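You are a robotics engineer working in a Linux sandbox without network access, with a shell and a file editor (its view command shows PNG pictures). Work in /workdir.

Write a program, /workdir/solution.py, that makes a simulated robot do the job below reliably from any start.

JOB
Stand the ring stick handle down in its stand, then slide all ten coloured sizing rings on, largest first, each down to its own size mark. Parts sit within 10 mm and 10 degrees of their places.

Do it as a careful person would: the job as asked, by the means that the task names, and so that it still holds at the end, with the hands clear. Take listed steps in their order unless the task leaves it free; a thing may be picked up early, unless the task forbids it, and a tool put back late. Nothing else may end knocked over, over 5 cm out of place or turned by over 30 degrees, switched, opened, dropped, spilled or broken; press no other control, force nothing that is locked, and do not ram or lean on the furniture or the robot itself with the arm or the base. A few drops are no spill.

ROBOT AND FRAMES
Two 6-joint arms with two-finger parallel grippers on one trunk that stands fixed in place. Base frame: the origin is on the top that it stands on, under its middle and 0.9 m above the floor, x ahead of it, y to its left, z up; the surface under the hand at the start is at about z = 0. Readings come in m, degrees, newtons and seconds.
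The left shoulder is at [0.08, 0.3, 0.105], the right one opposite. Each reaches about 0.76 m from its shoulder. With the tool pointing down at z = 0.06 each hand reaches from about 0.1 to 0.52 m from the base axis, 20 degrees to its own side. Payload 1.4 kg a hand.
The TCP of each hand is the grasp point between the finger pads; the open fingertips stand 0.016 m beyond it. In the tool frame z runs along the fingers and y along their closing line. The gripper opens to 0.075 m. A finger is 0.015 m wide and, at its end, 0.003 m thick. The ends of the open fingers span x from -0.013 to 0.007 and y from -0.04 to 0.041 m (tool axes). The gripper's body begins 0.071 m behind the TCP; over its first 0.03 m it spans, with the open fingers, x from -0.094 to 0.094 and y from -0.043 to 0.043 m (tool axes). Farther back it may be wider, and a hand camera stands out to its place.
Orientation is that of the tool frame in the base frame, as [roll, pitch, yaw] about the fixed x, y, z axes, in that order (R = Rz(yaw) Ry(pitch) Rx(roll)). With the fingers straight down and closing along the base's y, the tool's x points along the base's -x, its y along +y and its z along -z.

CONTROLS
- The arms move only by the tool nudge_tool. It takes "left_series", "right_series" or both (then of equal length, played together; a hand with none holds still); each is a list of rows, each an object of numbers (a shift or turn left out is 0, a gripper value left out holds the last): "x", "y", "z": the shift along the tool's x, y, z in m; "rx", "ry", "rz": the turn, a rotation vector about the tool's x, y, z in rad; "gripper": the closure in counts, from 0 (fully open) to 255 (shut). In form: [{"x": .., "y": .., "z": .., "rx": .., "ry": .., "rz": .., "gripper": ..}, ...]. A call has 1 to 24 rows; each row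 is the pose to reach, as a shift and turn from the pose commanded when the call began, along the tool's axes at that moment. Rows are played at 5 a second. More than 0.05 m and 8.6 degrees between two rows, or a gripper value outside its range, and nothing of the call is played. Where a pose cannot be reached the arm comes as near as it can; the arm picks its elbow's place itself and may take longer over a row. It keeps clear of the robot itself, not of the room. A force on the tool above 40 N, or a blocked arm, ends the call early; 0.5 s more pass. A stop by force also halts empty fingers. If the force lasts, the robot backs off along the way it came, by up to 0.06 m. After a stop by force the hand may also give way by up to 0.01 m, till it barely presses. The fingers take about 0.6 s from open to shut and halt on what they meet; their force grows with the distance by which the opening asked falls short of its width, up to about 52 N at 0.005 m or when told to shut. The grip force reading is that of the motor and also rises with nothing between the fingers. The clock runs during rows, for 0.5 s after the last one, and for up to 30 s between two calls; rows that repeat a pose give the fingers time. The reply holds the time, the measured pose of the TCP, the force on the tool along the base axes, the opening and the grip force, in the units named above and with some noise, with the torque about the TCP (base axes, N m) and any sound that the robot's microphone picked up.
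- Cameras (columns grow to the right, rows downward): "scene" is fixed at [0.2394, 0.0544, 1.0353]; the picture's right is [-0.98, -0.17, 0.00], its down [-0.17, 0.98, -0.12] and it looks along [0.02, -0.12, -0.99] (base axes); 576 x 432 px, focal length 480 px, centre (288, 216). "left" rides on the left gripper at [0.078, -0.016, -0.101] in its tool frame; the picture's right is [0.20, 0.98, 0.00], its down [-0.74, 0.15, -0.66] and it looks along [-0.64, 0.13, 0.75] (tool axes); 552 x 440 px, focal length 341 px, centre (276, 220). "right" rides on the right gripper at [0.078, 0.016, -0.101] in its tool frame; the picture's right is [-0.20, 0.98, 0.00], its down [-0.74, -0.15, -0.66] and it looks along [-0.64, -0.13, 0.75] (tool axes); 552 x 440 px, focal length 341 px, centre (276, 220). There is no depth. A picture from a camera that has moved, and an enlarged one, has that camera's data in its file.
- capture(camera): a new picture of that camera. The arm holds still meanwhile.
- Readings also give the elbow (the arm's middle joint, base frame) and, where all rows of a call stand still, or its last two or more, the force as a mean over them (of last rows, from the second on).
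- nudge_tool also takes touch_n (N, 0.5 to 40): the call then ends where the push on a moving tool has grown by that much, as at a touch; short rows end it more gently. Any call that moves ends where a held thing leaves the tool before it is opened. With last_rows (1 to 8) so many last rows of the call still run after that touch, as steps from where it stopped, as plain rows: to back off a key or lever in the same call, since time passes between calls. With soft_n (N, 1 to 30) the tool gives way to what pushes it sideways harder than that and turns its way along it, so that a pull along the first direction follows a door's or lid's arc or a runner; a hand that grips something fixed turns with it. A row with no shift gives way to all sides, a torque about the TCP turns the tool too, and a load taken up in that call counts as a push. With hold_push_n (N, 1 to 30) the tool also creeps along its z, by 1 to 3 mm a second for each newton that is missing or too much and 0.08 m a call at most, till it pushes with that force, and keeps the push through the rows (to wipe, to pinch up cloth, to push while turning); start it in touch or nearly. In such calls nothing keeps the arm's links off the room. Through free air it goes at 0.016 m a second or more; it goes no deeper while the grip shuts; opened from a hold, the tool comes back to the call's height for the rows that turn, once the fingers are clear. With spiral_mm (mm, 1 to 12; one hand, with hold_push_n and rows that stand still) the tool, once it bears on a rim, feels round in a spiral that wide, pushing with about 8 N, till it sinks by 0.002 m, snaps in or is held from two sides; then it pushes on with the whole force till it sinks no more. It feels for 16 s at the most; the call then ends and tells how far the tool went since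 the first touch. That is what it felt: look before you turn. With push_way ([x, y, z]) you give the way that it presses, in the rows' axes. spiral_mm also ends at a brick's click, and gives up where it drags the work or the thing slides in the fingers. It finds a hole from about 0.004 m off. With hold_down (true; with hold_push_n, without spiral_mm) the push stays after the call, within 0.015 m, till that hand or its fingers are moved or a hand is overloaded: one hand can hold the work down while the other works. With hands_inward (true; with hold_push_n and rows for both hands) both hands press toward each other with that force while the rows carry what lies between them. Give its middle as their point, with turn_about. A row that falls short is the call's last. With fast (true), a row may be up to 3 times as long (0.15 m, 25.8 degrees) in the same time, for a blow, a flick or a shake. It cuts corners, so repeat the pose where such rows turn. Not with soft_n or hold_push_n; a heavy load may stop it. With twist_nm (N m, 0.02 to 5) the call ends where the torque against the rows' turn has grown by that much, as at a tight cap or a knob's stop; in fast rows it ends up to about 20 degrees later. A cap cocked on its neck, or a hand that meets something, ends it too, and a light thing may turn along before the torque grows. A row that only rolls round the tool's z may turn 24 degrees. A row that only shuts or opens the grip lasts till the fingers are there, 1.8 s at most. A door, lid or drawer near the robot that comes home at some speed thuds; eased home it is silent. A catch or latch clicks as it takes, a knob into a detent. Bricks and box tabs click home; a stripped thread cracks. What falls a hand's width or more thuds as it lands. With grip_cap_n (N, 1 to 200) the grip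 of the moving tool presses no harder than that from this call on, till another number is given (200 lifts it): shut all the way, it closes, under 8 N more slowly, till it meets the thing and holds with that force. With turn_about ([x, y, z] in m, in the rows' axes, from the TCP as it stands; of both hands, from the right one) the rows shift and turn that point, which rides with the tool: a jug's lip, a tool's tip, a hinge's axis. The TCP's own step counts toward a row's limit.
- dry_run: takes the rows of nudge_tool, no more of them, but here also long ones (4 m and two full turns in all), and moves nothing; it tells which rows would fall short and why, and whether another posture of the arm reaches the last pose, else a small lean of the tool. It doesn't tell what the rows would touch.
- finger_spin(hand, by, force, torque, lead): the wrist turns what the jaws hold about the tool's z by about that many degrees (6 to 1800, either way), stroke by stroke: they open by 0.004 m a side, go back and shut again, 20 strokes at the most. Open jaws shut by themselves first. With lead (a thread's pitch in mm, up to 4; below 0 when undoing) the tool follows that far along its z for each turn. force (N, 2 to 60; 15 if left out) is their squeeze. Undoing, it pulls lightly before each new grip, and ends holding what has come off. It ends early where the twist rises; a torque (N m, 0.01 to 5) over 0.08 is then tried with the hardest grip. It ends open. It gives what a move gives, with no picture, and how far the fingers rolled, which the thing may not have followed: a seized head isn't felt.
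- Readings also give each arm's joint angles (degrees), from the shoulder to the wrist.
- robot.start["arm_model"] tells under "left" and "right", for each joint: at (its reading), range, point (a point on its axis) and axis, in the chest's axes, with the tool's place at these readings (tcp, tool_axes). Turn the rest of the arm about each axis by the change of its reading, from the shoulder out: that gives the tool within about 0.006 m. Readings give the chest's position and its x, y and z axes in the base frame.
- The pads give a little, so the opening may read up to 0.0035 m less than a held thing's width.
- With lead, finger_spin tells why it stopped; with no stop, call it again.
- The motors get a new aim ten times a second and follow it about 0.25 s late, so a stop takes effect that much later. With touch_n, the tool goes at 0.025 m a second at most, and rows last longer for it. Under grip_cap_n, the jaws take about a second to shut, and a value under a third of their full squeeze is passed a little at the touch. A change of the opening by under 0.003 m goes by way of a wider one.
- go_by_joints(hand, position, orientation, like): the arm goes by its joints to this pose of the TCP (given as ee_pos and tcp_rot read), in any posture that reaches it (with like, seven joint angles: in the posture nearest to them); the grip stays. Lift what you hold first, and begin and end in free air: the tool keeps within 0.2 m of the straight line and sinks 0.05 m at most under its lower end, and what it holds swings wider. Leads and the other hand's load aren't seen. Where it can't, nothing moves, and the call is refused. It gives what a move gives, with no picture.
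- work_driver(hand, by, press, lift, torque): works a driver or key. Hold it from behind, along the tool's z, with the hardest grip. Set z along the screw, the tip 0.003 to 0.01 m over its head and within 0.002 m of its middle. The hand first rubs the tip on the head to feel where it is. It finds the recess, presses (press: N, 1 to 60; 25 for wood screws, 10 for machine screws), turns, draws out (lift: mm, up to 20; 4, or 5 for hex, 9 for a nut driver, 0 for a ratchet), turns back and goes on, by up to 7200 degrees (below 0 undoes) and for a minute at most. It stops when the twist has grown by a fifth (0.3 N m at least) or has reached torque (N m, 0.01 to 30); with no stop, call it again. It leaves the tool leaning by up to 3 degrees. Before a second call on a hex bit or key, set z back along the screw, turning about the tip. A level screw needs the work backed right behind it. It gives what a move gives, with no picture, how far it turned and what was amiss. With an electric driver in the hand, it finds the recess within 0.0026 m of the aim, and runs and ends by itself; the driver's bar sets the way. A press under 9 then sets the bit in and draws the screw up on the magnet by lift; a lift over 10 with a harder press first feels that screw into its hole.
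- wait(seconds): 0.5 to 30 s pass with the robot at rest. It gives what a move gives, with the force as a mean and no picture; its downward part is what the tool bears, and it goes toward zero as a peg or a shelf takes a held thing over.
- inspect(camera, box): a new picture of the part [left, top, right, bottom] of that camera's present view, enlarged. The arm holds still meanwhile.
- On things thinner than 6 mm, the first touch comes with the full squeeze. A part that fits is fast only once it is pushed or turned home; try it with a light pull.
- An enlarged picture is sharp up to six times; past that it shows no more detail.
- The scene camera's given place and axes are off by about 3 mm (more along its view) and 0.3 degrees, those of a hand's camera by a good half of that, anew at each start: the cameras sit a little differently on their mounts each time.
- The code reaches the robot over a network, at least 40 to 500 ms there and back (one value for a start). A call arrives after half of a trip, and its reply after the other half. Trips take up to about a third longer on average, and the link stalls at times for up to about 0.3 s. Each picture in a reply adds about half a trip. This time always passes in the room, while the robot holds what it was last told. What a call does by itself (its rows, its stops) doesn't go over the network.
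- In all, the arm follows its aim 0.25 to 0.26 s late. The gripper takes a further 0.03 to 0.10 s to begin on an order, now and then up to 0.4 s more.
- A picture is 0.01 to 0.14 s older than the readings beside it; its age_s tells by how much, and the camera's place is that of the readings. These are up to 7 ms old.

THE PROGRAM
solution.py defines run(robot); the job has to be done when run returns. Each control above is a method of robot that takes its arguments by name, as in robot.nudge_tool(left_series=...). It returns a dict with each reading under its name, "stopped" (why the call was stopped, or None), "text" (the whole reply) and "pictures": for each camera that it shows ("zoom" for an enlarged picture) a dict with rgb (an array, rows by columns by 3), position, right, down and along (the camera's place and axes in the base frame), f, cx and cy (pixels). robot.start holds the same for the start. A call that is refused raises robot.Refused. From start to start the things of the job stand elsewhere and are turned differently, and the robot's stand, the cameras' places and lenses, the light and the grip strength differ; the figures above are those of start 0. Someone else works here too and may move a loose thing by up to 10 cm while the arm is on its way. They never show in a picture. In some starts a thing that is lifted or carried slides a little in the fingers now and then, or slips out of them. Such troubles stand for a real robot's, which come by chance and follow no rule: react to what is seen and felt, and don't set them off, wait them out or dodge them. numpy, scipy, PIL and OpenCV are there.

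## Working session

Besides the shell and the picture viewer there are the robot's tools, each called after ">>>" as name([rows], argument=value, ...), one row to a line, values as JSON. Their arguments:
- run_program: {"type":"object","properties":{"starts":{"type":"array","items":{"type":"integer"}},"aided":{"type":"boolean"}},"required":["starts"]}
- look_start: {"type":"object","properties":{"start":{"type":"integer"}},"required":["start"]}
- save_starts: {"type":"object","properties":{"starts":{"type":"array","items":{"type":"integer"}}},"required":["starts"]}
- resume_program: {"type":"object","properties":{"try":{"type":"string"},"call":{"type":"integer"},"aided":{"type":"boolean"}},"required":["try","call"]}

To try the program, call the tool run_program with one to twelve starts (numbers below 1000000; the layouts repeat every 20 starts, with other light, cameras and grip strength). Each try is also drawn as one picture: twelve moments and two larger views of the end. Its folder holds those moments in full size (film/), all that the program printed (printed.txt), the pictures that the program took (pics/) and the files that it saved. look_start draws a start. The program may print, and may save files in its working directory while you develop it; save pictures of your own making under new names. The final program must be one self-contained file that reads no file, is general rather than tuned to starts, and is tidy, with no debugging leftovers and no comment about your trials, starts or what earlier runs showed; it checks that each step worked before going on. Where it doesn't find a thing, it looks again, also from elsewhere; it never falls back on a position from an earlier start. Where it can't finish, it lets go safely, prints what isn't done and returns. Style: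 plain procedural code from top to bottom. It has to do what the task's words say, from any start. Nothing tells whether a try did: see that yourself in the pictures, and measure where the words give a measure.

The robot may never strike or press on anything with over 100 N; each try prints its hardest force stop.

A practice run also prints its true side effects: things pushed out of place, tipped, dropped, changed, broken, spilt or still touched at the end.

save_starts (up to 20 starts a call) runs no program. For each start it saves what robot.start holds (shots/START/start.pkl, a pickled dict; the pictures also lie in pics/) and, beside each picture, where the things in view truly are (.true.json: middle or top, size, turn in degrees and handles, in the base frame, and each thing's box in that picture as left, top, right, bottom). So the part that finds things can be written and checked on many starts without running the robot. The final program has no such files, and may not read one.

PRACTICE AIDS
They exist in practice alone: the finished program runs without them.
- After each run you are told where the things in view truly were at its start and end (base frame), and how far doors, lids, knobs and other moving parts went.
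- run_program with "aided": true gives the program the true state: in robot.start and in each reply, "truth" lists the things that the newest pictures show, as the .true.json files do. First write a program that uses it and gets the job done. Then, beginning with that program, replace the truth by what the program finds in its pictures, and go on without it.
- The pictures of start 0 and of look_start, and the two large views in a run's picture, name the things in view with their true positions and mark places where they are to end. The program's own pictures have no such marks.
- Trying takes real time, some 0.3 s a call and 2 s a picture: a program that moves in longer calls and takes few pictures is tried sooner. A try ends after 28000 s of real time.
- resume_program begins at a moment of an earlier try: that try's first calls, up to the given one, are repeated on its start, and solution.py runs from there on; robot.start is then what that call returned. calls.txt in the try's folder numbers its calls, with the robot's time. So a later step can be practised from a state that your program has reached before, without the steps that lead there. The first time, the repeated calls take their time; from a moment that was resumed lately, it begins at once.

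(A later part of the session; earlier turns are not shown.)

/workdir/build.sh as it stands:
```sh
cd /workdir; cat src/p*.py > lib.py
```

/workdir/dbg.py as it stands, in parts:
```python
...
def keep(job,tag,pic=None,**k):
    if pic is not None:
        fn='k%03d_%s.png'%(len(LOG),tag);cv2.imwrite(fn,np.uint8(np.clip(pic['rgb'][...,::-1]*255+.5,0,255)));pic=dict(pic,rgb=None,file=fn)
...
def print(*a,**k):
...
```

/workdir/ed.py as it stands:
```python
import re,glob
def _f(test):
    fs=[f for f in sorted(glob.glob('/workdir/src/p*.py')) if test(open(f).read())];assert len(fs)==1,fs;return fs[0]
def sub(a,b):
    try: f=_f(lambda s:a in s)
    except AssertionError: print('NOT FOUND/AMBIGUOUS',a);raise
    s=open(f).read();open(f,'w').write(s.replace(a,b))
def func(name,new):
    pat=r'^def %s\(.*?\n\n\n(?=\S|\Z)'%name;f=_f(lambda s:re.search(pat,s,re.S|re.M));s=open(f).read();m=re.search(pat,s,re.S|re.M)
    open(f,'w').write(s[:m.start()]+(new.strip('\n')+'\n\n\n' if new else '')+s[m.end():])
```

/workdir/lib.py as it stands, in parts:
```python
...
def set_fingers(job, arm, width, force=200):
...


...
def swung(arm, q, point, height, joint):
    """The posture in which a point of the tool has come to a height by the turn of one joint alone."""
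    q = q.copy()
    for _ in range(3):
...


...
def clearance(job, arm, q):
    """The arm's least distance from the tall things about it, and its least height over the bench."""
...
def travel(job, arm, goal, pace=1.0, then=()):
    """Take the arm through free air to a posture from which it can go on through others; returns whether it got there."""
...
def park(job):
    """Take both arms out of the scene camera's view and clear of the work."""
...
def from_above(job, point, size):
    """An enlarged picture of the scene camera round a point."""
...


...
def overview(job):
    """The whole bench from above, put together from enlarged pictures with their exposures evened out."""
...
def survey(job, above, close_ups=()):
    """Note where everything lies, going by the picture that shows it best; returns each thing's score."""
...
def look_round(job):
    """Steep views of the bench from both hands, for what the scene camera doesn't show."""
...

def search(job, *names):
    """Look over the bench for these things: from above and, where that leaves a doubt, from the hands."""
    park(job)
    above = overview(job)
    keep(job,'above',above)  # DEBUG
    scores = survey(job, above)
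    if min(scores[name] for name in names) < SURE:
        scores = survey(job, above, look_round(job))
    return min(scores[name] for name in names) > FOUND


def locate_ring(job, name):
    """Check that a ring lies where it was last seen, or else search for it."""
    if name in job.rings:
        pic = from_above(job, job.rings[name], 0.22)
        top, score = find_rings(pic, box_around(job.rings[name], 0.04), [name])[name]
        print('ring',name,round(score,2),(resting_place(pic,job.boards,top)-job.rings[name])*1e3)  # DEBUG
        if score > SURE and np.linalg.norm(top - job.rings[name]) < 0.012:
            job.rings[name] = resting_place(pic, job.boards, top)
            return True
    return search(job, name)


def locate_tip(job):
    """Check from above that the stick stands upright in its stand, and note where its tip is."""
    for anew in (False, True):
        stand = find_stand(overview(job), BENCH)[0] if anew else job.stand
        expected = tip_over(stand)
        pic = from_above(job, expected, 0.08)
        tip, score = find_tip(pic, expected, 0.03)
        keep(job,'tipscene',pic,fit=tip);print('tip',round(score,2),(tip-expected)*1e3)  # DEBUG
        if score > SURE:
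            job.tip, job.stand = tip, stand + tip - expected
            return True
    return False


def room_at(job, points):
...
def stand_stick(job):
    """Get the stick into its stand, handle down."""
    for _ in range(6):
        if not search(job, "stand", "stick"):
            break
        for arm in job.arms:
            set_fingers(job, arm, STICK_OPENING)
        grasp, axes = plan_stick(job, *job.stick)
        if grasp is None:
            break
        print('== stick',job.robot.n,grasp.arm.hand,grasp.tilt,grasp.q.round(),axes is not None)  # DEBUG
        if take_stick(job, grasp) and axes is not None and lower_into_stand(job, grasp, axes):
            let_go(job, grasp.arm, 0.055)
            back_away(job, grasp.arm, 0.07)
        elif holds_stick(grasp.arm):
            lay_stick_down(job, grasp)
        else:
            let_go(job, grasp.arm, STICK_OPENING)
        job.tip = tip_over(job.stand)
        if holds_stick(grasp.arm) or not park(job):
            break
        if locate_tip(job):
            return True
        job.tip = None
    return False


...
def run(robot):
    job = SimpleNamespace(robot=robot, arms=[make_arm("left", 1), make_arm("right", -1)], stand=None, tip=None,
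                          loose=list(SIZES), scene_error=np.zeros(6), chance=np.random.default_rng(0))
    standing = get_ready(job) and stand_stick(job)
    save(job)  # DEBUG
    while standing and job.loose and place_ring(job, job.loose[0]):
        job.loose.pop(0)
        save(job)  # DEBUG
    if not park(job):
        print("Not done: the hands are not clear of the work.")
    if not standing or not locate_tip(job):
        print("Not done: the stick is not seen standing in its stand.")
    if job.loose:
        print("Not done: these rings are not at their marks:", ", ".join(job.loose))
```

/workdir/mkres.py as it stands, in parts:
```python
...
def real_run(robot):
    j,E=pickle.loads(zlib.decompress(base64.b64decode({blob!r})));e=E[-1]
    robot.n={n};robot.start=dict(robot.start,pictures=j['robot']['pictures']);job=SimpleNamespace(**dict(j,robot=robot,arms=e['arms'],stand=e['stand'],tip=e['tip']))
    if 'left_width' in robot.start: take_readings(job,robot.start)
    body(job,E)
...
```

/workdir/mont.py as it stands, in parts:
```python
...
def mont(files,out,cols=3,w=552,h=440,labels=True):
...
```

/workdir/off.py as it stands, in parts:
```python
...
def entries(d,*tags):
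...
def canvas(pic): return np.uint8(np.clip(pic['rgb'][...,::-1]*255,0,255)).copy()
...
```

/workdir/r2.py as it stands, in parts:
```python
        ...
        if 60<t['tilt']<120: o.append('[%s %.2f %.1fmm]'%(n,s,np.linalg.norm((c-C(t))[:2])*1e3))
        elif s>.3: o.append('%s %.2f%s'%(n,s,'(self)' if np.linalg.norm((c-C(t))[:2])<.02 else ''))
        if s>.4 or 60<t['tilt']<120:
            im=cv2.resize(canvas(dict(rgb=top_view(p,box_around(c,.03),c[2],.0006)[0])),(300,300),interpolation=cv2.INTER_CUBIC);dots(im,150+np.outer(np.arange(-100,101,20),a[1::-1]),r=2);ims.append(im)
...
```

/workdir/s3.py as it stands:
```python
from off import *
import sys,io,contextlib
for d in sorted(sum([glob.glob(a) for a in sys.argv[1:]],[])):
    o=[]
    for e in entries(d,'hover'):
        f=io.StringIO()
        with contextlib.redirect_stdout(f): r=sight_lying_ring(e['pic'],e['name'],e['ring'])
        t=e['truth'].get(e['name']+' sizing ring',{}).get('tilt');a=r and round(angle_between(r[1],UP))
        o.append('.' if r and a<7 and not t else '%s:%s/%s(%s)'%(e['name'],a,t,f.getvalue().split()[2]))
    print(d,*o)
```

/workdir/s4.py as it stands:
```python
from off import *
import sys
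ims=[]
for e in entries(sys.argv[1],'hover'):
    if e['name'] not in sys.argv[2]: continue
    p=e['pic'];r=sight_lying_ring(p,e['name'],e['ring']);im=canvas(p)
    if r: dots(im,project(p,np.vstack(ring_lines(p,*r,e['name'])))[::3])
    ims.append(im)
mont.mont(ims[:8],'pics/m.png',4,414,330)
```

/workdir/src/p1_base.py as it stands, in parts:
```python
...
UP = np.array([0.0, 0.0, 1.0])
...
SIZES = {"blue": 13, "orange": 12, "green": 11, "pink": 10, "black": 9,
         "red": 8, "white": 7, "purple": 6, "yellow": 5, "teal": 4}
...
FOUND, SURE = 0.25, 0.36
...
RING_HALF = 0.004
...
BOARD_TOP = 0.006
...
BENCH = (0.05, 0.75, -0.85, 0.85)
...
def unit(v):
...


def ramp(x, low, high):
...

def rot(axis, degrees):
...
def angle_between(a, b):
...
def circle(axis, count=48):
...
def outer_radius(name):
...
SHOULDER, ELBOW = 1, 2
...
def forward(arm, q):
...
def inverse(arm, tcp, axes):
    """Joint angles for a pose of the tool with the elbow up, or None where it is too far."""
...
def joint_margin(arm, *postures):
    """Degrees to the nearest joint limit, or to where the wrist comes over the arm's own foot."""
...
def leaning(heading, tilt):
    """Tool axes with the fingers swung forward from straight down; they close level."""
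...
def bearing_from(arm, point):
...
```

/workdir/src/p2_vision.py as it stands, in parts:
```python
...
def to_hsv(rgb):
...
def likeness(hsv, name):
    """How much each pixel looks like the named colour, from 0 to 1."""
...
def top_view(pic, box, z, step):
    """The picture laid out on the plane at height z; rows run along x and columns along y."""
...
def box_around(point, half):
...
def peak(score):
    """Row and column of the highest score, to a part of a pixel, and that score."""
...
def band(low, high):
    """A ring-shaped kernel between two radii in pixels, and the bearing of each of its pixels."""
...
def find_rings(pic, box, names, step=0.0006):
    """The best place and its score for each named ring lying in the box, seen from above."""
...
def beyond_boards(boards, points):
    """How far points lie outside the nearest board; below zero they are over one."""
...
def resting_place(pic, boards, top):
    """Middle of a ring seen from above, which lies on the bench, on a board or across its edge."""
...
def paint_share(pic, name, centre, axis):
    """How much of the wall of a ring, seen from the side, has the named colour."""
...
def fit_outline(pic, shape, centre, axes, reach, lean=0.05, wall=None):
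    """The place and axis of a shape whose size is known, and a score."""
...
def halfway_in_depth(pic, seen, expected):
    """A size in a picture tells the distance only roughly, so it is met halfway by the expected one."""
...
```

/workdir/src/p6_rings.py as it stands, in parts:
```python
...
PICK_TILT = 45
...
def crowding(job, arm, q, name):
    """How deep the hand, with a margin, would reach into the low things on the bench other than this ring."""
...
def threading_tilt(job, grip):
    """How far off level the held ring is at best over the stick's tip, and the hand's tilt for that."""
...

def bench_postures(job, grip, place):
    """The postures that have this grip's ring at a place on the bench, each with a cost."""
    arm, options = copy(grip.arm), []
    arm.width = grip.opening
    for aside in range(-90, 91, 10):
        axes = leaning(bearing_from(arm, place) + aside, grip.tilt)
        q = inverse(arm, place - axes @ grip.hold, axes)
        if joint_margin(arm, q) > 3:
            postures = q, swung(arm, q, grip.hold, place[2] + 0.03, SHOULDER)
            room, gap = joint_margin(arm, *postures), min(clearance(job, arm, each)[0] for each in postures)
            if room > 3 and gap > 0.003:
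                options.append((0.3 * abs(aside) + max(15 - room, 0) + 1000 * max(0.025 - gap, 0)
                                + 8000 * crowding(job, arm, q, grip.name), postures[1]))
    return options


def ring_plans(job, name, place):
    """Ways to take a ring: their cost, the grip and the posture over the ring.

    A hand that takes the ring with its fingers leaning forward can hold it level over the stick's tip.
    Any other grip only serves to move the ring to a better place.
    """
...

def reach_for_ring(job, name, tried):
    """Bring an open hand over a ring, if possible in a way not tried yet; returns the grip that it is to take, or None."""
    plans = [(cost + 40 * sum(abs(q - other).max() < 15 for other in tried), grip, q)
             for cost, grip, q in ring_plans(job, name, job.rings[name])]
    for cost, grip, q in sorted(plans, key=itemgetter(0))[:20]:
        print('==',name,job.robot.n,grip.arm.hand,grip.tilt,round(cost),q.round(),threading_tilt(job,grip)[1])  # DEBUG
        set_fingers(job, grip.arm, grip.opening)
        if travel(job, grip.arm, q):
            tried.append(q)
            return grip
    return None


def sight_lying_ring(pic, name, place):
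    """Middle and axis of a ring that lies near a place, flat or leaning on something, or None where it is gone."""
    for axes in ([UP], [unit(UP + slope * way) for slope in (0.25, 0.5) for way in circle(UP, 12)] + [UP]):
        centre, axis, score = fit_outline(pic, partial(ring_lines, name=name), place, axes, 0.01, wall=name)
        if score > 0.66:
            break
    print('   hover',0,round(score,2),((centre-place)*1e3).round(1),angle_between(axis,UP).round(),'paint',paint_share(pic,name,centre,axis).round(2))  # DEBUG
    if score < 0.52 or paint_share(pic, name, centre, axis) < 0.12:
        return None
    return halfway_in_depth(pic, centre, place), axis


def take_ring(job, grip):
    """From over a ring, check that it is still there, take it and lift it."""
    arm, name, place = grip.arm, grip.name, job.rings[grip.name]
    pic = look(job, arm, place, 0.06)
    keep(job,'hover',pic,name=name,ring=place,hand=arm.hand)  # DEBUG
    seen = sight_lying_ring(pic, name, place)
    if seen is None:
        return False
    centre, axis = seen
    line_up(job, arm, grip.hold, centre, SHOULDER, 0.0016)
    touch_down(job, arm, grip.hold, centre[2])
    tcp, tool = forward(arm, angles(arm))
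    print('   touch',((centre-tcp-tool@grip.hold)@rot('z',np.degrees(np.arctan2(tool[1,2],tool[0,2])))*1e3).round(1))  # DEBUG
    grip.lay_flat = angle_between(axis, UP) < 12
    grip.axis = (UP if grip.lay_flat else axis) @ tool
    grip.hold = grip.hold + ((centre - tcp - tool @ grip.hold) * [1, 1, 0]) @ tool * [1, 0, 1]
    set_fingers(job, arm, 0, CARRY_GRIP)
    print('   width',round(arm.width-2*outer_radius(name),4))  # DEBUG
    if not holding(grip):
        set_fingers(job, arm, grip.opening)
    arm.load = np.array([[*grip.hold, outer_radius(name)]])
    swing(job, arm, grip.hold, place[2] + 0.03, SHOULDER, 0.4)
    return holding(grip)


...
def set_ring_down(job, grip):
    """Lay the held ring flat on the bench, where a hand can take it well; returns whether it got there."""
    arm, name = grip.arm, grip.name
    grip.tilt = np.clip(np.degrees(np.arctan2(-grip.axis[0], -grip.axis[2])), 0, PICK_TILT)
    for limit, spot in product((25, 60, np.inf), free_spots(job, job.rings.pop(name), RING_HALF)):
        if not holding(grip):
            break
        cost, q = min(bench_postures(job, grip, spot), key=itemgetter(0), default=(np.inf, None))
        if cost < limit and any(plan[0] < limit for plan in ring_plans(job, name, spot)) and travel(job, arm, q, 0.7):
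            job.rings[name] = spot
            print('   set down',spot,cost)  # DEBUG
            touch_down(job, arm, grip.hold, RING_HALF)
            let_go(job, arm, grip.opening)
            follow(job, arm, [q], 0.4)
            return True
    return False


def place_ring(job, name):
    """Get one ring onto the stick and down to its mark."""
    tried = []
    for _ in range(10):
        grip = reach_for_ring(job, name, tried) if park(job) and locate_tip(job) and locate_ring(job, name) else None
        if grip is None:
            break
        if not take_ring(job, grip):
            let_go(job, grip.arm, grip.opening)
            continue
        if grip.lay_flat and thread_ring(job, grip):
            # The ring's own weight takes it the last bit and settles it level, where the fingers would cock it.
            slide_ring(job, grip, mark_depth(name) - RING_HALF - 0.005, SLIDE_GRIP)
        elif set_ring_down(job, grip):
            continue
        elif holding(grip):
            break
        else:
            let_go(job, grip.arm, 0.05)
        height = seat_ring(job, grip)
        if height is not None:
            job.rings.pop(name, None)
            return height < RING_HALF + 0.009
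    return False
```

View /workdir/pics/m.png

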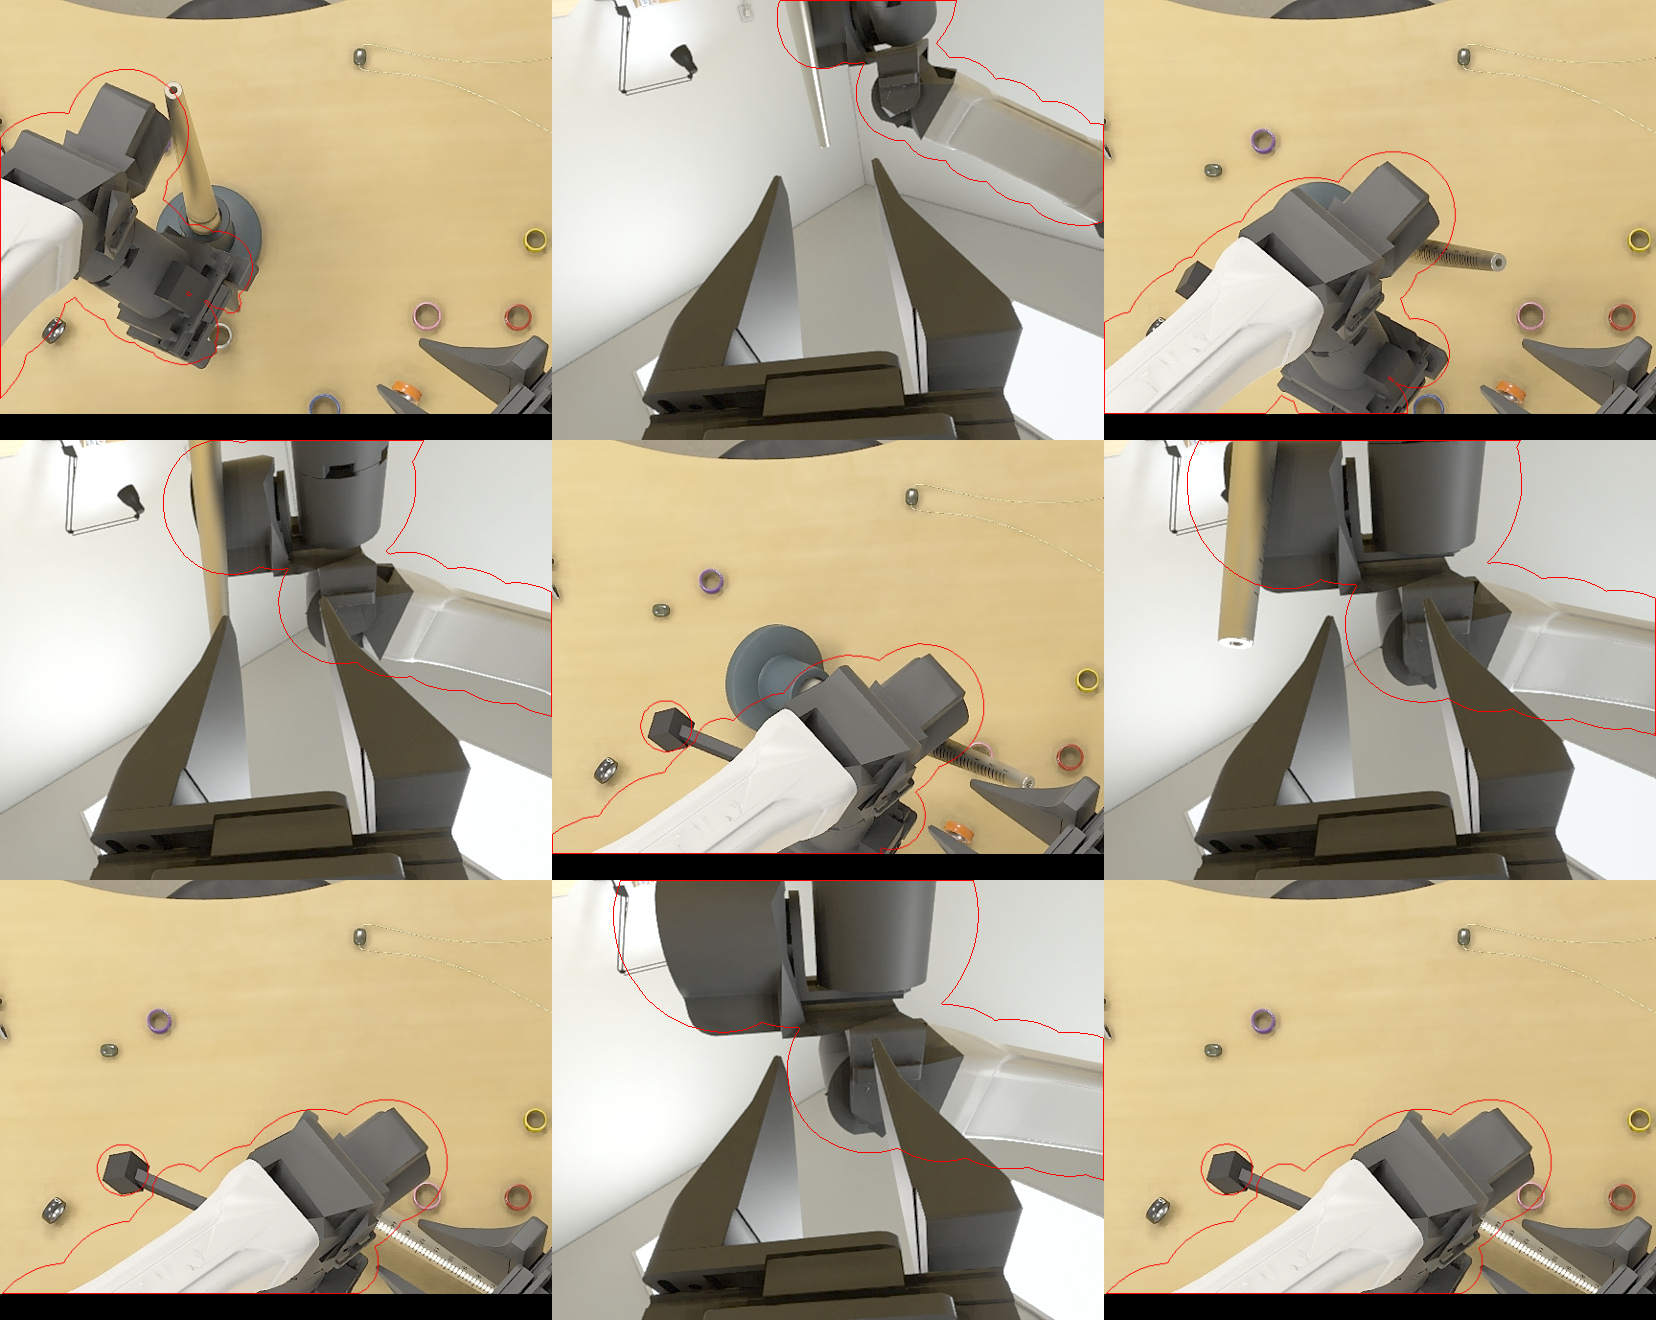

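```bash
cd /workdir && kill -- -$(cat /tmp/bash_jobs.1000/89a2377e7270/pid); python3 - <<'E'
from ed import *
func('find_ring_on_rim','''
def find_ring_on_rim(pic, name):
    """Middle, axis and score of the named ring where it stands on its rim and shows from above as a short bar."""
    step, radius = 0.001, outer_radius(name)
    rgb, seen = top_view(pic, BENCH, 1.8 * radius, step)
    hsv = to_hsv(rgb)
    like = np.float32(likeness(hsv, name))
    on_bench = ramp(cv2.filter2D(np.float32(seen & (hsv[2] > 0.33)), -1, band(20, 26)[0]), 0.6, 0.85) * seen
    grid, fits = np.dstack(np.mgrid[-20:21, -20:21]) * step, []
    for axis in circle(UP, 36)[:18]:
        along, aside = abs(grid @ axis[:2]), abs(grid @ np.cross(UP, axis)[:2])
        beyond = np.maximum(along - RING_HALF, aside - radius)
        bar, frame = beyond < -0.0005, abs(beyond - 0.0045) < 0.003
        place, score = peak(cv2.filter2D(like, -1, bar / bar.sum() - 3 * frame / frame.sum()) * on_bench)
        fits.append((np.array([*(np.array(BENCH[::2]) + place * step), radius]), axis, score))
    return max(fits, key=itemgetter(2))
''')
E
sh build.sh; OMP_NUM_THREADS=1 timeout 500 python3 -u r2.py 10
```

```text
runs/033_start84 8 blue 0.62 orange 0.48 green 0.72 pink 0.39 [black 0.65 65.5mm] red 0.72 white 0.46 purple 0.56 yellow 0.50 teal 0.46
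runs/037_start65 8 blue 0.61 orange 0.64 [green 0.82 1.5mm] [pink 0.80 2.9mm] [black 0.63 184.6mm] [red 0.73 355.9mm] [white 0.89 1.6mm] [purple 0.71 1.3mm] yellow 0.31(self) teal 0.38
runs/035_start77 8 [blue 0.82 2.9mm] orange 0.62 green 0.66 [pink 0.37 4.3mm] black 0.53 [red 0.71 2.7mm] white 0.33 [purple 0.75 0.9mm] [yellow 0.54 3.7mm] teal 0.34
runs/036_start76 8 blue 0.57 orange 0.61 [green 0.70 211.0mm] pink 0.53 [black 0.59 565.3mm] [red 0.65 1.9mm] [white 0.90 0.9mm] purple 0.56 [yellow 0.74 1.0mm] teal 0.44(self)
runs/033_start63 8 blue 0.52 orange 0.47 green 0.70 pink 0.51(self) black 0.55 red 0.61 white 0.65 purple 0.61 yellow 0.55 teal 0.47
runs/033_start65 8 blue 0.60 orange 0.59 green 0.70 pink 0.43(self) black 0.61 red 0.76 white 0.63 purple 0.52 yellow 0.31 teal 0.41
runs/033_start67 8 blue 0.58 orange 0.58 green 0.70 pink 0.59 black 0.54 red 0.66 white 0.66 purple 0.55 yellow 0.47 teal 0.42
runs/033_start73 8 blue 0.60 orange 0.59 green 0.68 pink 0.53 black 0.63 red 0.62 white 0.58 purple 0.52 yellow 0.43 teal 0.38
runs/033_start74 8 blue 0.58 orange 0.50 green 0.70 pink 0.50 black 0.67 red 0.58 white 0.51 purple 0.61 yellow 0.48 teal 0.49
runs/033_start75 8 blue 0.58 orange 0.58 green 0.71 pink 0.50 black 0.64 red 0.61 white 0.53 purple 0.57 yellow 0.51 teal 0.38
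runs/033_start76 8 blue 0.56 orange 0.60 green 0.70 pink 0.54 black 0.59 red 0.60 white 0.58 purple 0.56 yellow 0.53 teal 0.43
runs/033_start77 9 blue 0.59 orange 0.65 green 0.65 black 0.55 red 0.69 white 0.58 purple 0.48 teal 0.32
runs/033_start78 8 blue 0.60 orange 0.56 green 0.76 pink 0.44 black 0.53 red 0.69 white 0.54 purple 0.61 yellow 0.45 teal 0.41
runs/033_start79 8 blue 0.49 orange 0.63 green 0.70 pink 0.48 black 0.61 red 0.65 white 0.58 purple 0.56 yellow 0.51 teal 0.40bash: kill: (-8102) - No such process
```

View /workdir/pics/m.png

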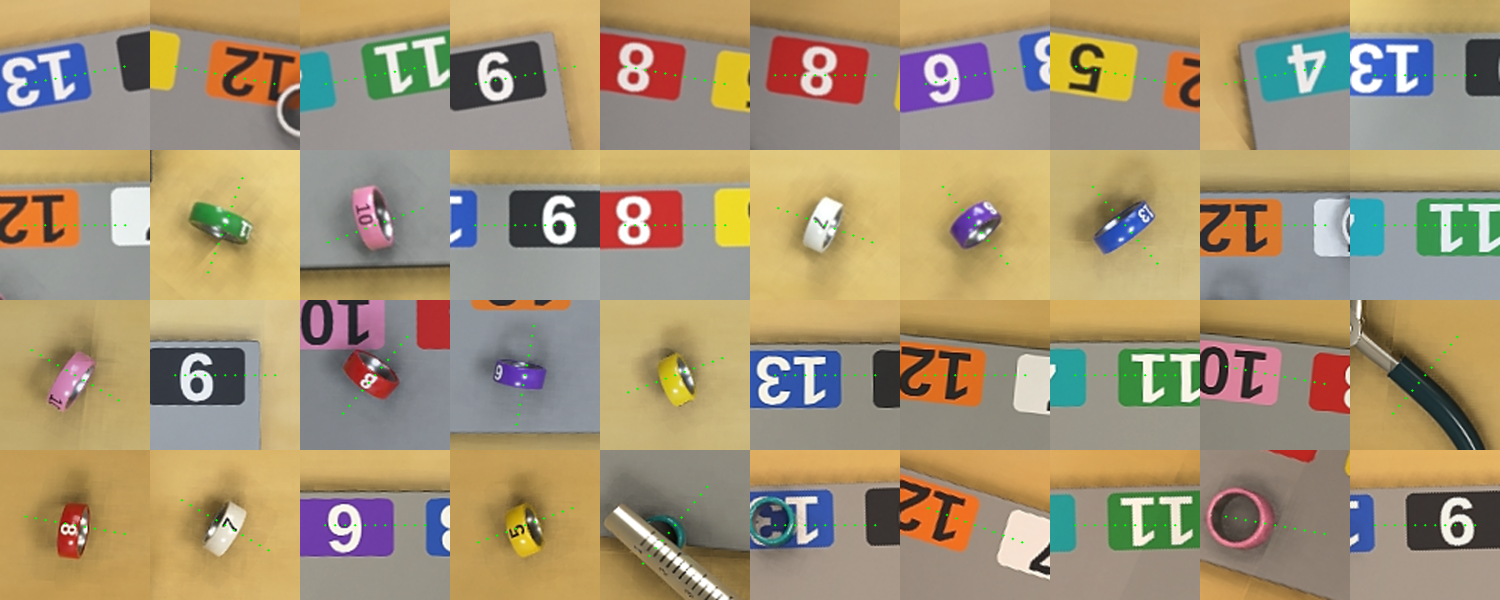

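```bash
cd /workdir && python3 - <<'E'
from ed import *
sub("np.mgrid[-20:21, -20:21]","np.mgrid[-38:39, -38:39]")
sub('''        bar, frame = beyond < -0.0005, abs(beyond - 0.0045) < 0.003
        place, score = peak(cv2.filter2D(like, -1, bar / bar.sum() - 3 * frame / frame.sum()) * on_bench)''',
'''        bar, frame = beyond < -0.0005, ramp(beyond, 0, 0.006) * (beyond < 0.018)
        place, score = peak(cv2.filter2D(like, -1, (bar - frame) / bar.sum()) * on_bench)''')
E
sh build.sh; sed -i 's/elif s>.3/elif s>.2/; s/if s>.4 or/if s>.3 or/' r2.py; OMP_NUM_THREADS=1 timeout 500 python3 -u r2.py 10
```

```text
runs/033_start84 5 [black 0.65 1.5mm] white 0.28
runs/037_start65 5 [green 0.82 1.2mm] [pink 0.81 3.1mm] [black 0.59 2.2mm] [red 0.55 1.9mm] [white 0.89 1.5mm] [purple 0.71 1.3mm]
runs/035_start77 6 [blue 0.82 2.9mm] [pink 0.37 4.4mm] black 0.39 [red 0.71 2.7mm] white 0.28 [purple 0.74 0.8mm] [yellow 0.54 3.7mm]
runs/036_start76 6 [green 0.68 1.4mm] [black 0.51 2.1mm] [red 0.65 1.9mm] [white 0.89 0.8mm] [yellow 0.74 1.0mm] teal 0.44(self)
runs/033_start63 6 black 0.43 white 0.20
runs/033_start65 6 black 0.39 red 0.27 white 0.21
runs/033_start67 5 black 0.48 white 0.23
runs/033_start73 6 black 0.55 white 0.48
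runs/033_start74 6 orange 0.26 black 0.50 white 0.36
runs/033_start75 6 black 0.44
runs/033_start76 5 black 0.51 white 0.31
runs/033_start77 5 black 0.45
runs/033_start78 5 black 0.41
runs/033_start79 5 black 0.45
```

View /workdir/pics/m.png

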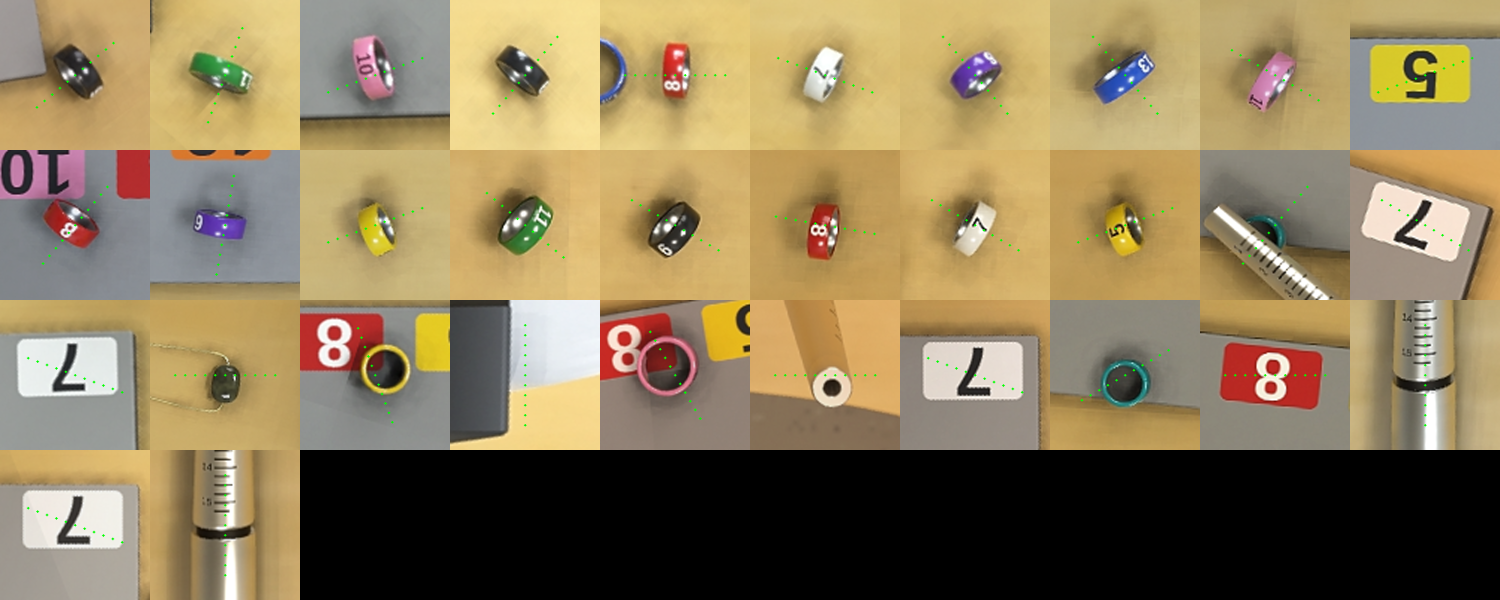

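```bash
cd /workdir && python3 - <<'E'
from ed import *
func('search','''
def search(job, *names):
    """Look for these things from above and, where that leaves a doubt, from the hands; returns the least score."""
    park(job)
    above = overview(job)
    keep(job,'above',above)  # DEBUG
    scores = survey(job, above)
    if min(scores[name] for name in names) < SURE:
        scores = survey(job, above, look_round(job))
    return min(scores[name] for name in names)
''')
sub('if not search(job, "stand", "stick"):','if search(job, "stand", "stick") <= FOUND:')
func('locate_ring','''
def locate_ring(job, name):
    """Check that a ring lies where it was last seen, or else search for it, lying flat or standing on its rim."""
    stood = job.on_rim.pop(name, None)
    if name in job.rings:
        pic = from_above(job, job.rings[name], 0.22)
        top, score = find_rings(pic, box_around(job.rings[name], 0.04), [name])[name]
        print('ring',name,round(score,2),(resting_place(pic,job.boards,top)-job.rings[name])*1e3)  # DEBUG
        if score > SURE and np.linalg.norm(top - job.rings[name]) < 0.012:
            job.rings[name] = resting_place(pic, job.boards, top)
            return True
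    score = search(job, name)
    if score <= (SURE if stood is None else FOUND):
        place, axis, rim_score = find_ring_on_rim(overview(job), name)
        print('edge',name,place,axis,rim_score)  # DEBUG
        if rim_score > score:
            job.rings[name], job.on_rim[name] = place + BOARD_TOP * UP * (beyond_boards(job.boards, place) < 0), axis
            return True
    return score > FOUND


def lean_of(job, name):
    """The level way toward which a ring's axis leans, on its rim or over a board's edge; zero where it lies flat."""
    gaps = beyond_boards(job.boards, job.rings[name] + 0.001 * circle(UP))
    return job.on_rim.get(name, circle(UP)[gaps.argmax()] * (-0.001 < gaps.mean() < outer_radius(name) + 0.002))
''')
sub("loose=list(SIZES), scene_error","loose=list(SIZES), on_rim={}, scene_error")
func('bench_postures','''
def bench_postures(job, grip, place):
    """The postures that have this grip's ring a little over a place on the bench, each with a cost."""
    arm, options = copy(grip.arm), []
    arm.width = grip.opening
    for aside in range(-100, 101, 10):
        axes = leaning(bearing_from(arm, place) + aside, grip.tilt)
        q = inverse(arm, place - axes @ grip.hold, axes)
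        if joint_margin(arm, q) > 4:
            postures = q, swung(arm, q, grip.hold, place[2] + 0.03, SHOULDER)
            room, gap = joint_margin(arm, *postures), min(clearance(job, arm, each)[0] for each in postures)
            if room > 4 and gap > 0.004:
                options.append((0.3 * abs(aside) + max(15 - room, 0) + 150 * ramp(gap, 0.028, 0) ** 2
                                + 8000 * crowding(job, arm, q, grip.name), postures[1]))
    return options


def go_over(job, grip, q, place):
    """Go to a posture over a place, provided that the hand can come down on the place from there."""
    return travel(job, grip.arm, q, 0.8, [swung(grip.arm, q, grip.hold, place[2] - 0.014, SHOULDER)])
''')
func('reach_for_ring','''
def reach_for_ring(job, name, tried):
    """Bring an open hand over a ring, if possible in a way not tried yet; returns the grip that it is to take, or None.

    The fingers have to close along a leaning ring's level diameter, or they would flip it.
    """
    lean = lean_of(job, name)
    plans = [(cost + 40 * sum(abs(q - other).max() < 15 for other in tried)
              + 1500 * (forward(grip.arm, q)[1][:, 1] @ lean) ** 2, grip, q)
             for cost, grip, q in ring_plans(job, name, job.rings[name])]
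    for cost, grip, q in sorted(plans, key=itemgetter(0)):
        print('==',name,job.robot.n,grip.arm.hand,grip.tilt,round(cost),q.round(),threading_tilt(job,grip)[1],lean)  # DEBUG
        if abs(grip.arm.width - grip.opening) > 0.002:
            set_fingers(job, grip.arm, grip.opening)
        if go_over(job, grip, q, job.rings[name]):
            tried.append(q)
            return grip
        if not park(job):
            break
    return None
''')
func('sight_lying_ring','''
def sight_loose_ring(pic, name, place, rim_axis):
    """Middle and axis of a ring near a place, which lies flat, leans or stands on its rim; None where it is gone."""
    tries = [UP], [unit(UP + slope * way) for slope in (0.25, 0.5) for way in circle(UP, 12)] + [UP]
    if rim_axis is not None:
        tries = [[rot("z", degrees) @ rim_axis for degrees in range(-20, 21, 10)]]
    for axes in tries:
        centre, axis, score = fit_outline(pic, partial(ring_lines, name=name), place, axes, 0.01, wall=name)
        if score > 0.66:
            break
    print('   hover',0,round(score,2),((centre-place)*1e3).round(1),angle_between(axis,UP).round(),'paint',paint_share(pic,name,centre,axis).round(2))  # DEBUG
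    if score < 0.52 or paint_share(pic, name, centre, axis) < 0.12:
        return None
    return halfway_in_depth(pic, centre, place), axis
''')
sub("seen = sight_lying_ring(pic, name, place)","seen = sight_loose_ring(pic, name, place, job.on_rim.get(name))")
sub("    grip.tilt = np.clip(np.degrees(np.arctan2(-grip.axis[0], -grip.axis[2])), 0, PICK_TILT)\n",
    "    grip.tilt = max(range(0, PICK_TILT + 1, 5), key=lambda tilt: abs(leaning(0, tilt)[2] @ grip.axis))\n")
sub("and travel(job, arm, q, 0.7):\n            job.rings[name] = spot","and go_over(job, grip, q, spot):\n            job.rings[name] = spot")
E
sed -i 's/sight_lying_ring(p,e\[.name.\],e\[.ring.\])/sight_loose_ring(p,e["name"],e["ring"],e.get("rim"))/' s4.py s3.py
sed -i "s/keep(job,'hover',pic,name=name,ring=place,hand=arm.hand)/keep(job,'hover',pic,name=name,ring=place,hand=arm.hand,rim=job.on_rim.get(name))/" src/p6_rings.py
sh build.sh
sed -i 's/job=SimpleNamespace(\*\*dict(j,robot=robot,/job=SimpleNamespace(**dict(j,on_rim={{}},robot=robot,/' mkres.py
cat > b6.py <<'E'
def body(job,E):
    for name in ('green','pink','black','red','white','purple'):
        print('Not done?',name,place_ring(job,name));job.loose.remove(name)
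    park(job);locate_tip(job)
E
ls runs/037_start65/*.pk; python3 mkres.py runs/037_start65 356 b6.py
```

```text
runs/037_start65/fr.pk
runs/037_start65/job356.pk
```

>>> resume_program(try="037_start65", call=356, aided=true)

```text
start 65: the program ran to its end; ended at 4034 s after 1960 calls; force stops 0; side effects: none; picture: runs/040_start65/film.png
truly, at the start (base frame, m): ring stick stand middle [0.372, -0.141, 0.03], turned 105.0 degrees; ring stick middle [0.437, 0.014, 0.01], turned 90.0 degrees; black sizing ring middle [0.291, 0.409, 0.004], turned -161.0 degrees; blue sizing ring middle [0.279, 0.094, 0.004], turned 175.0 degrees; purple sizing ring middle [0.342, -0.029, 0.004], turned 56.0 degrees; green sizing ring middle [0.226, 0.005, 0.004], turned -1.0 degrees; white sizing ring middle [0.462, 0.111, 0.004], turned 3.0 degrees; orange sizing ring middle [0.4, -0.041, 0.004], turned -8.0 degrees; yellow sizing ring middle [0.339, 0.156, 0.004], turned -5.0 degrees; red sizing ring middle [0.264, 0.151, 0.004], turned 93.0 degrees; pink sizing ring middle [0.198, -0.116, 0.01], turned -147.0 degrees; wire nippers handle middle [0.505, 0.326, 0.007], turned to 20.0 degrees (shut 20.0, open 0.0); stone bead middle [0.457, 0.178, 0.003], turned -94.0 degrees; wire nippers middle [0.525, 0.295, 0.007], turned -142.0 degrees; brass wire spool middle [0.452, 0.42, 0.011], turned -90.0 degrees; chain-nose pliers handle middle [0.534, -0.301, 0.005], turned to 34.0 degrees (shut 34.0, open 0.0)
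truly, at the end (base frame, m): 
truly, parts that move: wire nippers handle turns from 20 (shut) to 0 (open) degrees: 20 at the start, 20 to 20 on the way, 20 at the end; chain-nose pliers handle turns from 34 (shut) to 0 (open) degrees: 34 at the start, 34 to 34 on the way, 34 at the end; green ring box lid turns from 0 (shut) to 95 (open) degrees: -0 at the start, -0 to -0 on the way, -0 at the end
Not done? green True
Not done? pink False
Not done? black True
Not done? red True
Not done? white False
Not done? purple True
```

```bash
cd /workdir && sh brief.sh $(ls -d runs/* | tail -1) | cut -c1-300
```

```text
runs/040_start65 SURVEY SURVEY <edge green [0.228 0.007 0.012] [-0.94   0.342  0.   ] 0.8261515498161316> 
 green@476r45/95 H.79 <set down [0.26  0.06  0.004] 1.313182594581363> 
 green@499r45/0 H.74 ss on-11 low17 seat4.6 <Not done? green True> SURVEY SURVEY <edge pink [ 0.198 -0.116  0.012] [-0.342  0.94   0.   ] 0.8390663266181946> 
 pink@654r45/20 H.83 <set down [ 0.26  -0.12   0.004] 0.15662811746975666> NOROUTE NOROUTE NOROUTE <Not done? pink False> 
 black@681l45/45 H.69 sss on-7 low16 seat8.8 low8 seat8.2 low8 seat8.4 low9 seat8.3 <Not done? black True> 
 red@748r40/2 H.74 sss on-10 low20 seat5.6 <Not done? red True> SURVEY SURVEY 
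 white@888r45/0 H.42 SURVEY SURVEY 
 white@999r45/6 H.68 SURVEY SURVEY 
 white@1108r45/6 H.5 SURVEY SURVEY 
 white@1218r45/12 H.43 SURVEY SURVEY 
 white@1327r45/14 H.42 SURVEY SURVEY 
 white@1437r45/18 H.52 SURVEY SURVEY 
 white@1546r45/24 H.46 SURVEY SURVEY 
 white@1655r45/40 H.43 SURVEY SURVEY 
 white@1765l45/45 H.56 <set down [ 0.26  -0.21   0.004] 0.0> SURVEY SURVEY 
 white@1886r45/10 H.67 <Not done? white False> SURVEY SURVEY <edge purple [ 0.346 -0.03   0.01 ] [-0.766 -0.643  0.   ] 0.7562806010246277> 
 purple@2011r45/4 H.42 SURVEY SURVEY 
 purple@2121r45/14 H.61 MISS SURVEY SURVEY <edge purple [ 0.346 -0.03   0.01 ] [-0.766 -0.643  0.   ] 0.757178783416748> 
 purple@2255r45/44 H.56 <set down [ 0.35  -0.03   0.004] 1.511687478929158> 
 purple@2278r45/6 H.76 ss on-12 low11 seat7.1 <Not done? purple True> <END [-108, -131, 4, -158, 6, 5, -192, -206, -220, -239]>
```

```bash
cd /workdir && grep -v "tap\|anchor\|line_up" runs/040_start65/out.txt | sed -n '/== pink/,/== white 1108/p' | cut -c1-230; python3 - <<'E'
from off import *
ims=[]
for e in entries('runs/040_start65','hover'):
    t=e['truth'][e['name']+' sizing ring'];print(e['n'],e['name'],e['ring'],t['centre'],t['tilt']);ims.append(canvas(e['pic']))
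mont.mont(ims,'pics/m.png',7,236,190)
E
```

```text
== pink 654 right 45 20 [ 29. -17. 140.  42.  45. -79.] 45 [-0.342  0.94   0.   ]
   hover 0 0.83 [ 2.3 -0.4  1.5] 89.0 paint 0.47
   touch [ 0.7 -2.1  4. ]
   width -0.0003
   set down [ 0.26  -0.12   0.004] 0.15662811746975666
   no route right [ 41.  12. 109.  53.  89.  -0.] [-85. -25.  95.  75.  90.   0.]
   no route right [ 41.  12. 109.  53.  89.  -0.] [-85. -25.  95.  75.  90.   0.]
   no route right [ 41.  11. 109.  53.  89.  -0.] [-85. -25.  95.  75.  90.   0.]
Not done? pink False
tip 0.75 [-0.004 -0.008  0.   ]
ring black 0.8 [ 0.065 -0.057  0.   ]
== black 681 left 45 45 [-21. -27. 158.  -1.  90.  -0.] 59 [0. 0. 0.]
   hover 0 0.69 [2.3 2.8 0.3] 1.0 paint 0.81
   touch [-0.7 -0.1 -1.8]
   width -0.0007
   held 0.67 [-0.1  0.6  3.2] 0.5 paint 0.85
   sight 700 [0.67 0.76 0.71 0.7 ] [-0.2 -3.7  7. ] true [ 0. -5.  6.]/168 tip [2.6 1.4 0.7] discord -1.3
   held 0.68 [-0.9  0.2  1.4] 0.3 paint 0.85
   sight 705 [0.68 0.74 0.76 0.77] [2.3 1.4 9.5] true [ 2.  1. 10.]/168 tip [-2.1  1.7  0.8] discord 0.4
   held 0.64 [-1.5  0.4  2.5] 0.7 paint 0.85
   sight 710 [0.64 0.72 0.8  0.77] [-0.6 -0.1 12.6] true [ 0. -1. 13.]/167 tip [-1.3  2.1 -2.5] discord -0.1
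   on [-1.1  1.8 -7.4]
   low [ 0.3 -2.9 16.2] 126.4 0.0219
   seat 1.44 [8.8] [   0.    0. -120.]/180 2
   low [ 2.  -4.6  8.8] 126.4 0.0217
   seat 1.44 [8.2] [   0.    0. -120.]/179 2
   low [ 2.5 -2.5  8.6] 126.4 0.0216
   seat 1.43 [8.4] [   0.    0. -120.]/178 2
   low [ 2.6 -3.6  9. ] 126.4 0.0214
   seat 1.45 [8.3] [   0.    0. -120.]/178 2
Not done? black True
tip 0.76 [-0.053  0.182  0.   ]
ring red 0.77 [0.042 0.022 0.   ]
== red 748 right 40 2 [66. 31. 90. 15. 89.  1.] 41 [ 0. -0. -0.]
   hover 0 0.74 [ 3.3  2.7 -2.3] 0.0 paint 0.51
   touch [-0.6 -0.8 -1.8]
   width -0.0008
   held 0.73 [ 1.5 -0.4  1.5] 0.9 paint 0.8
   sight 767 [0.73 0.93 0.93 0.71] [-4.  -0.6 13.4] true [-4. -1. 14.]/1 tip [ 2.2  0.7 -0.4] discord -0.3
   held 0.73 [-0.1 -0.   0.1] 0.1 paint 0.8
   sight 770 [0.73 0.88 0.93 0.74] [ 2.2 -0.3 13.4] true [ 3.  0. 14.]/1 tip [ 1.9  1.9 -0.9] discord -0.2
   held 0.71 [ 0.2 -0.1  0. ] 0.6 paint 0.85
   sight 773 [0.71 0.94 0.93 0.74] [ 1.   0.9 13.3] true [ 1.  1. 14.]/2 tip [ 2.   1.5 -0.8] discord -0.2
   on [ -3.5  -1.8 -10.9]
   low [ 2.2  1.6 20. ] 112.9 0.0209
   seat 1.36 [5.6] [   0.    0. -108.]/2 3
Not done? red True
tip 0.75 [ 0.288 -0.044  0.   ]
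survey 807 2 {'blue': 0.25, 'orange': 0.83, 'white': 0.28, 'purple': 0.25, 'yellow': 0.25, 'teal': 0.86, 'stand': 0.25, 'stick': 0.25}
survey 888 2 {'blue': 0.25, 'orange': 0.83, 'white': 0.68, 'purple': 0.3, 'yellow': 0.25, 'teal': 0.86, 'stand': 0.25, 'stick': 0.25}
== white 888 right 45 0 [ 41. -26. 157.  -2.  89.   0.] 45 [ 0. -0. -0.]
   hover 0 0.42 [9.6 8.8 1.9] 23.0 paint 0.25
tip 0.76 [ 0.015 -0.032  0.   ]
ring white 0.24 [1.968 4.164 0.   ]
survey 918 2 {'blue': 0.25, 'orange': 0.83, 'white': 0.27, 'purple': 0.25, 'yellow': 0.25, 'teal': 0.86, 'stand': 0.25, 'stick': 0.25}
survey 999 2 {'blue': 0.29, 'orange': 0.83, 'white': 0.7, 'purple': 0.32, 'yellow': 0.25, 'teal': 0.86, 'stand': 0.25, 'stick': 0.25}
== white 999 right 45 6 [ 50. -23. 154.   2. 109.  22.] 45 [ 0. -0. -0.]
   hover 0 0.68 [1.4 3.4 0.5] 2.0 paint 0.05
tip 0.76 [0.01  0.003 0.   ]
ring white 0.24 [0.07  3.255 0.   ]
survey 1027 2 {'blue': 0.25, 'orange': 0.83, 'white': 0.27, 'purple': 0.25, 'yellow': 0.25, 'teal': 0.86, 'stand': 0.25, 'stick': 0.25}
survey 1108 2 {'blue': 0.26, 'orange': 0.83, 'white': 0.75, 'purple': 0.3, 'yellow': 0.25, 'teal': 0.86, 'stand': 0.25, 'stick': 0.25}
== white 1108 right 45 6 [ 32. -23. 154.   2.  69. -21.] 45 [ 0. -0. -0.]
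480 green [0.228 0.007 0.012] [0.227, 0.006, 0.012] 90
503 green [0.264 0.069 0.004] [0.263, 0.07, 0.004] 180
659 pink [ 0.198 -0.116  0.018] [0.196, -0.113, 0.018] 90
685 black [0.311 0.4   0.004] [0.31, 0.4, 0.004] 180
752 red [0.264 0.179 0.004] [0.263, 0.179, 0.004] 0
893 white [ 0.263 -0.117  0.004] [0.465, 0.111, 0.011] 90
1003 white [ 0.264 -0.116  0.004] [0.465, 0.111, 0.011] 90
1112 white [ 0.264 -0.116  0.004] [0.465, 0.111, 0.011] 90
1222 white [ 0.263 -0.118  0.004] [0.465, 0.111, 0.011] 90
1331 white [ 0.263 -0.117  0.004] [0.465, 0.111, 0.011] 90
1441 white [ 0.262 -0.117  0.004] [0.465, 0.111, 0.011] 90
1550 white [ 0.263 -0.116  0.004] [0.465, 0.111, 0.011] 90
1659 white [ 0.263 -0.117  0.004] [0.465, 0.111, 0.011] 90
1770 white [ 0.262 -0.117  0.004] [0.465, 0.111, 0.011] 90
1889 white [ 0.257 -0.211  0.004] [0.465, 0.111, 0.011] 90
2015 purple [ 0.346 -0.03   0.01 ] [0.346, -0.029, 0.01] 90
2125 purple [0.144 0.18  0.01 ] [0.346, -0.029, 0.01] 90
2259 purple [ 0.346 -0.03   0.01 ] [0.346, -0.029, 0.01] 90
2282 purple [ 0.356 -0.021  0.004] [0.346, -0.029, 0.01] 90
```

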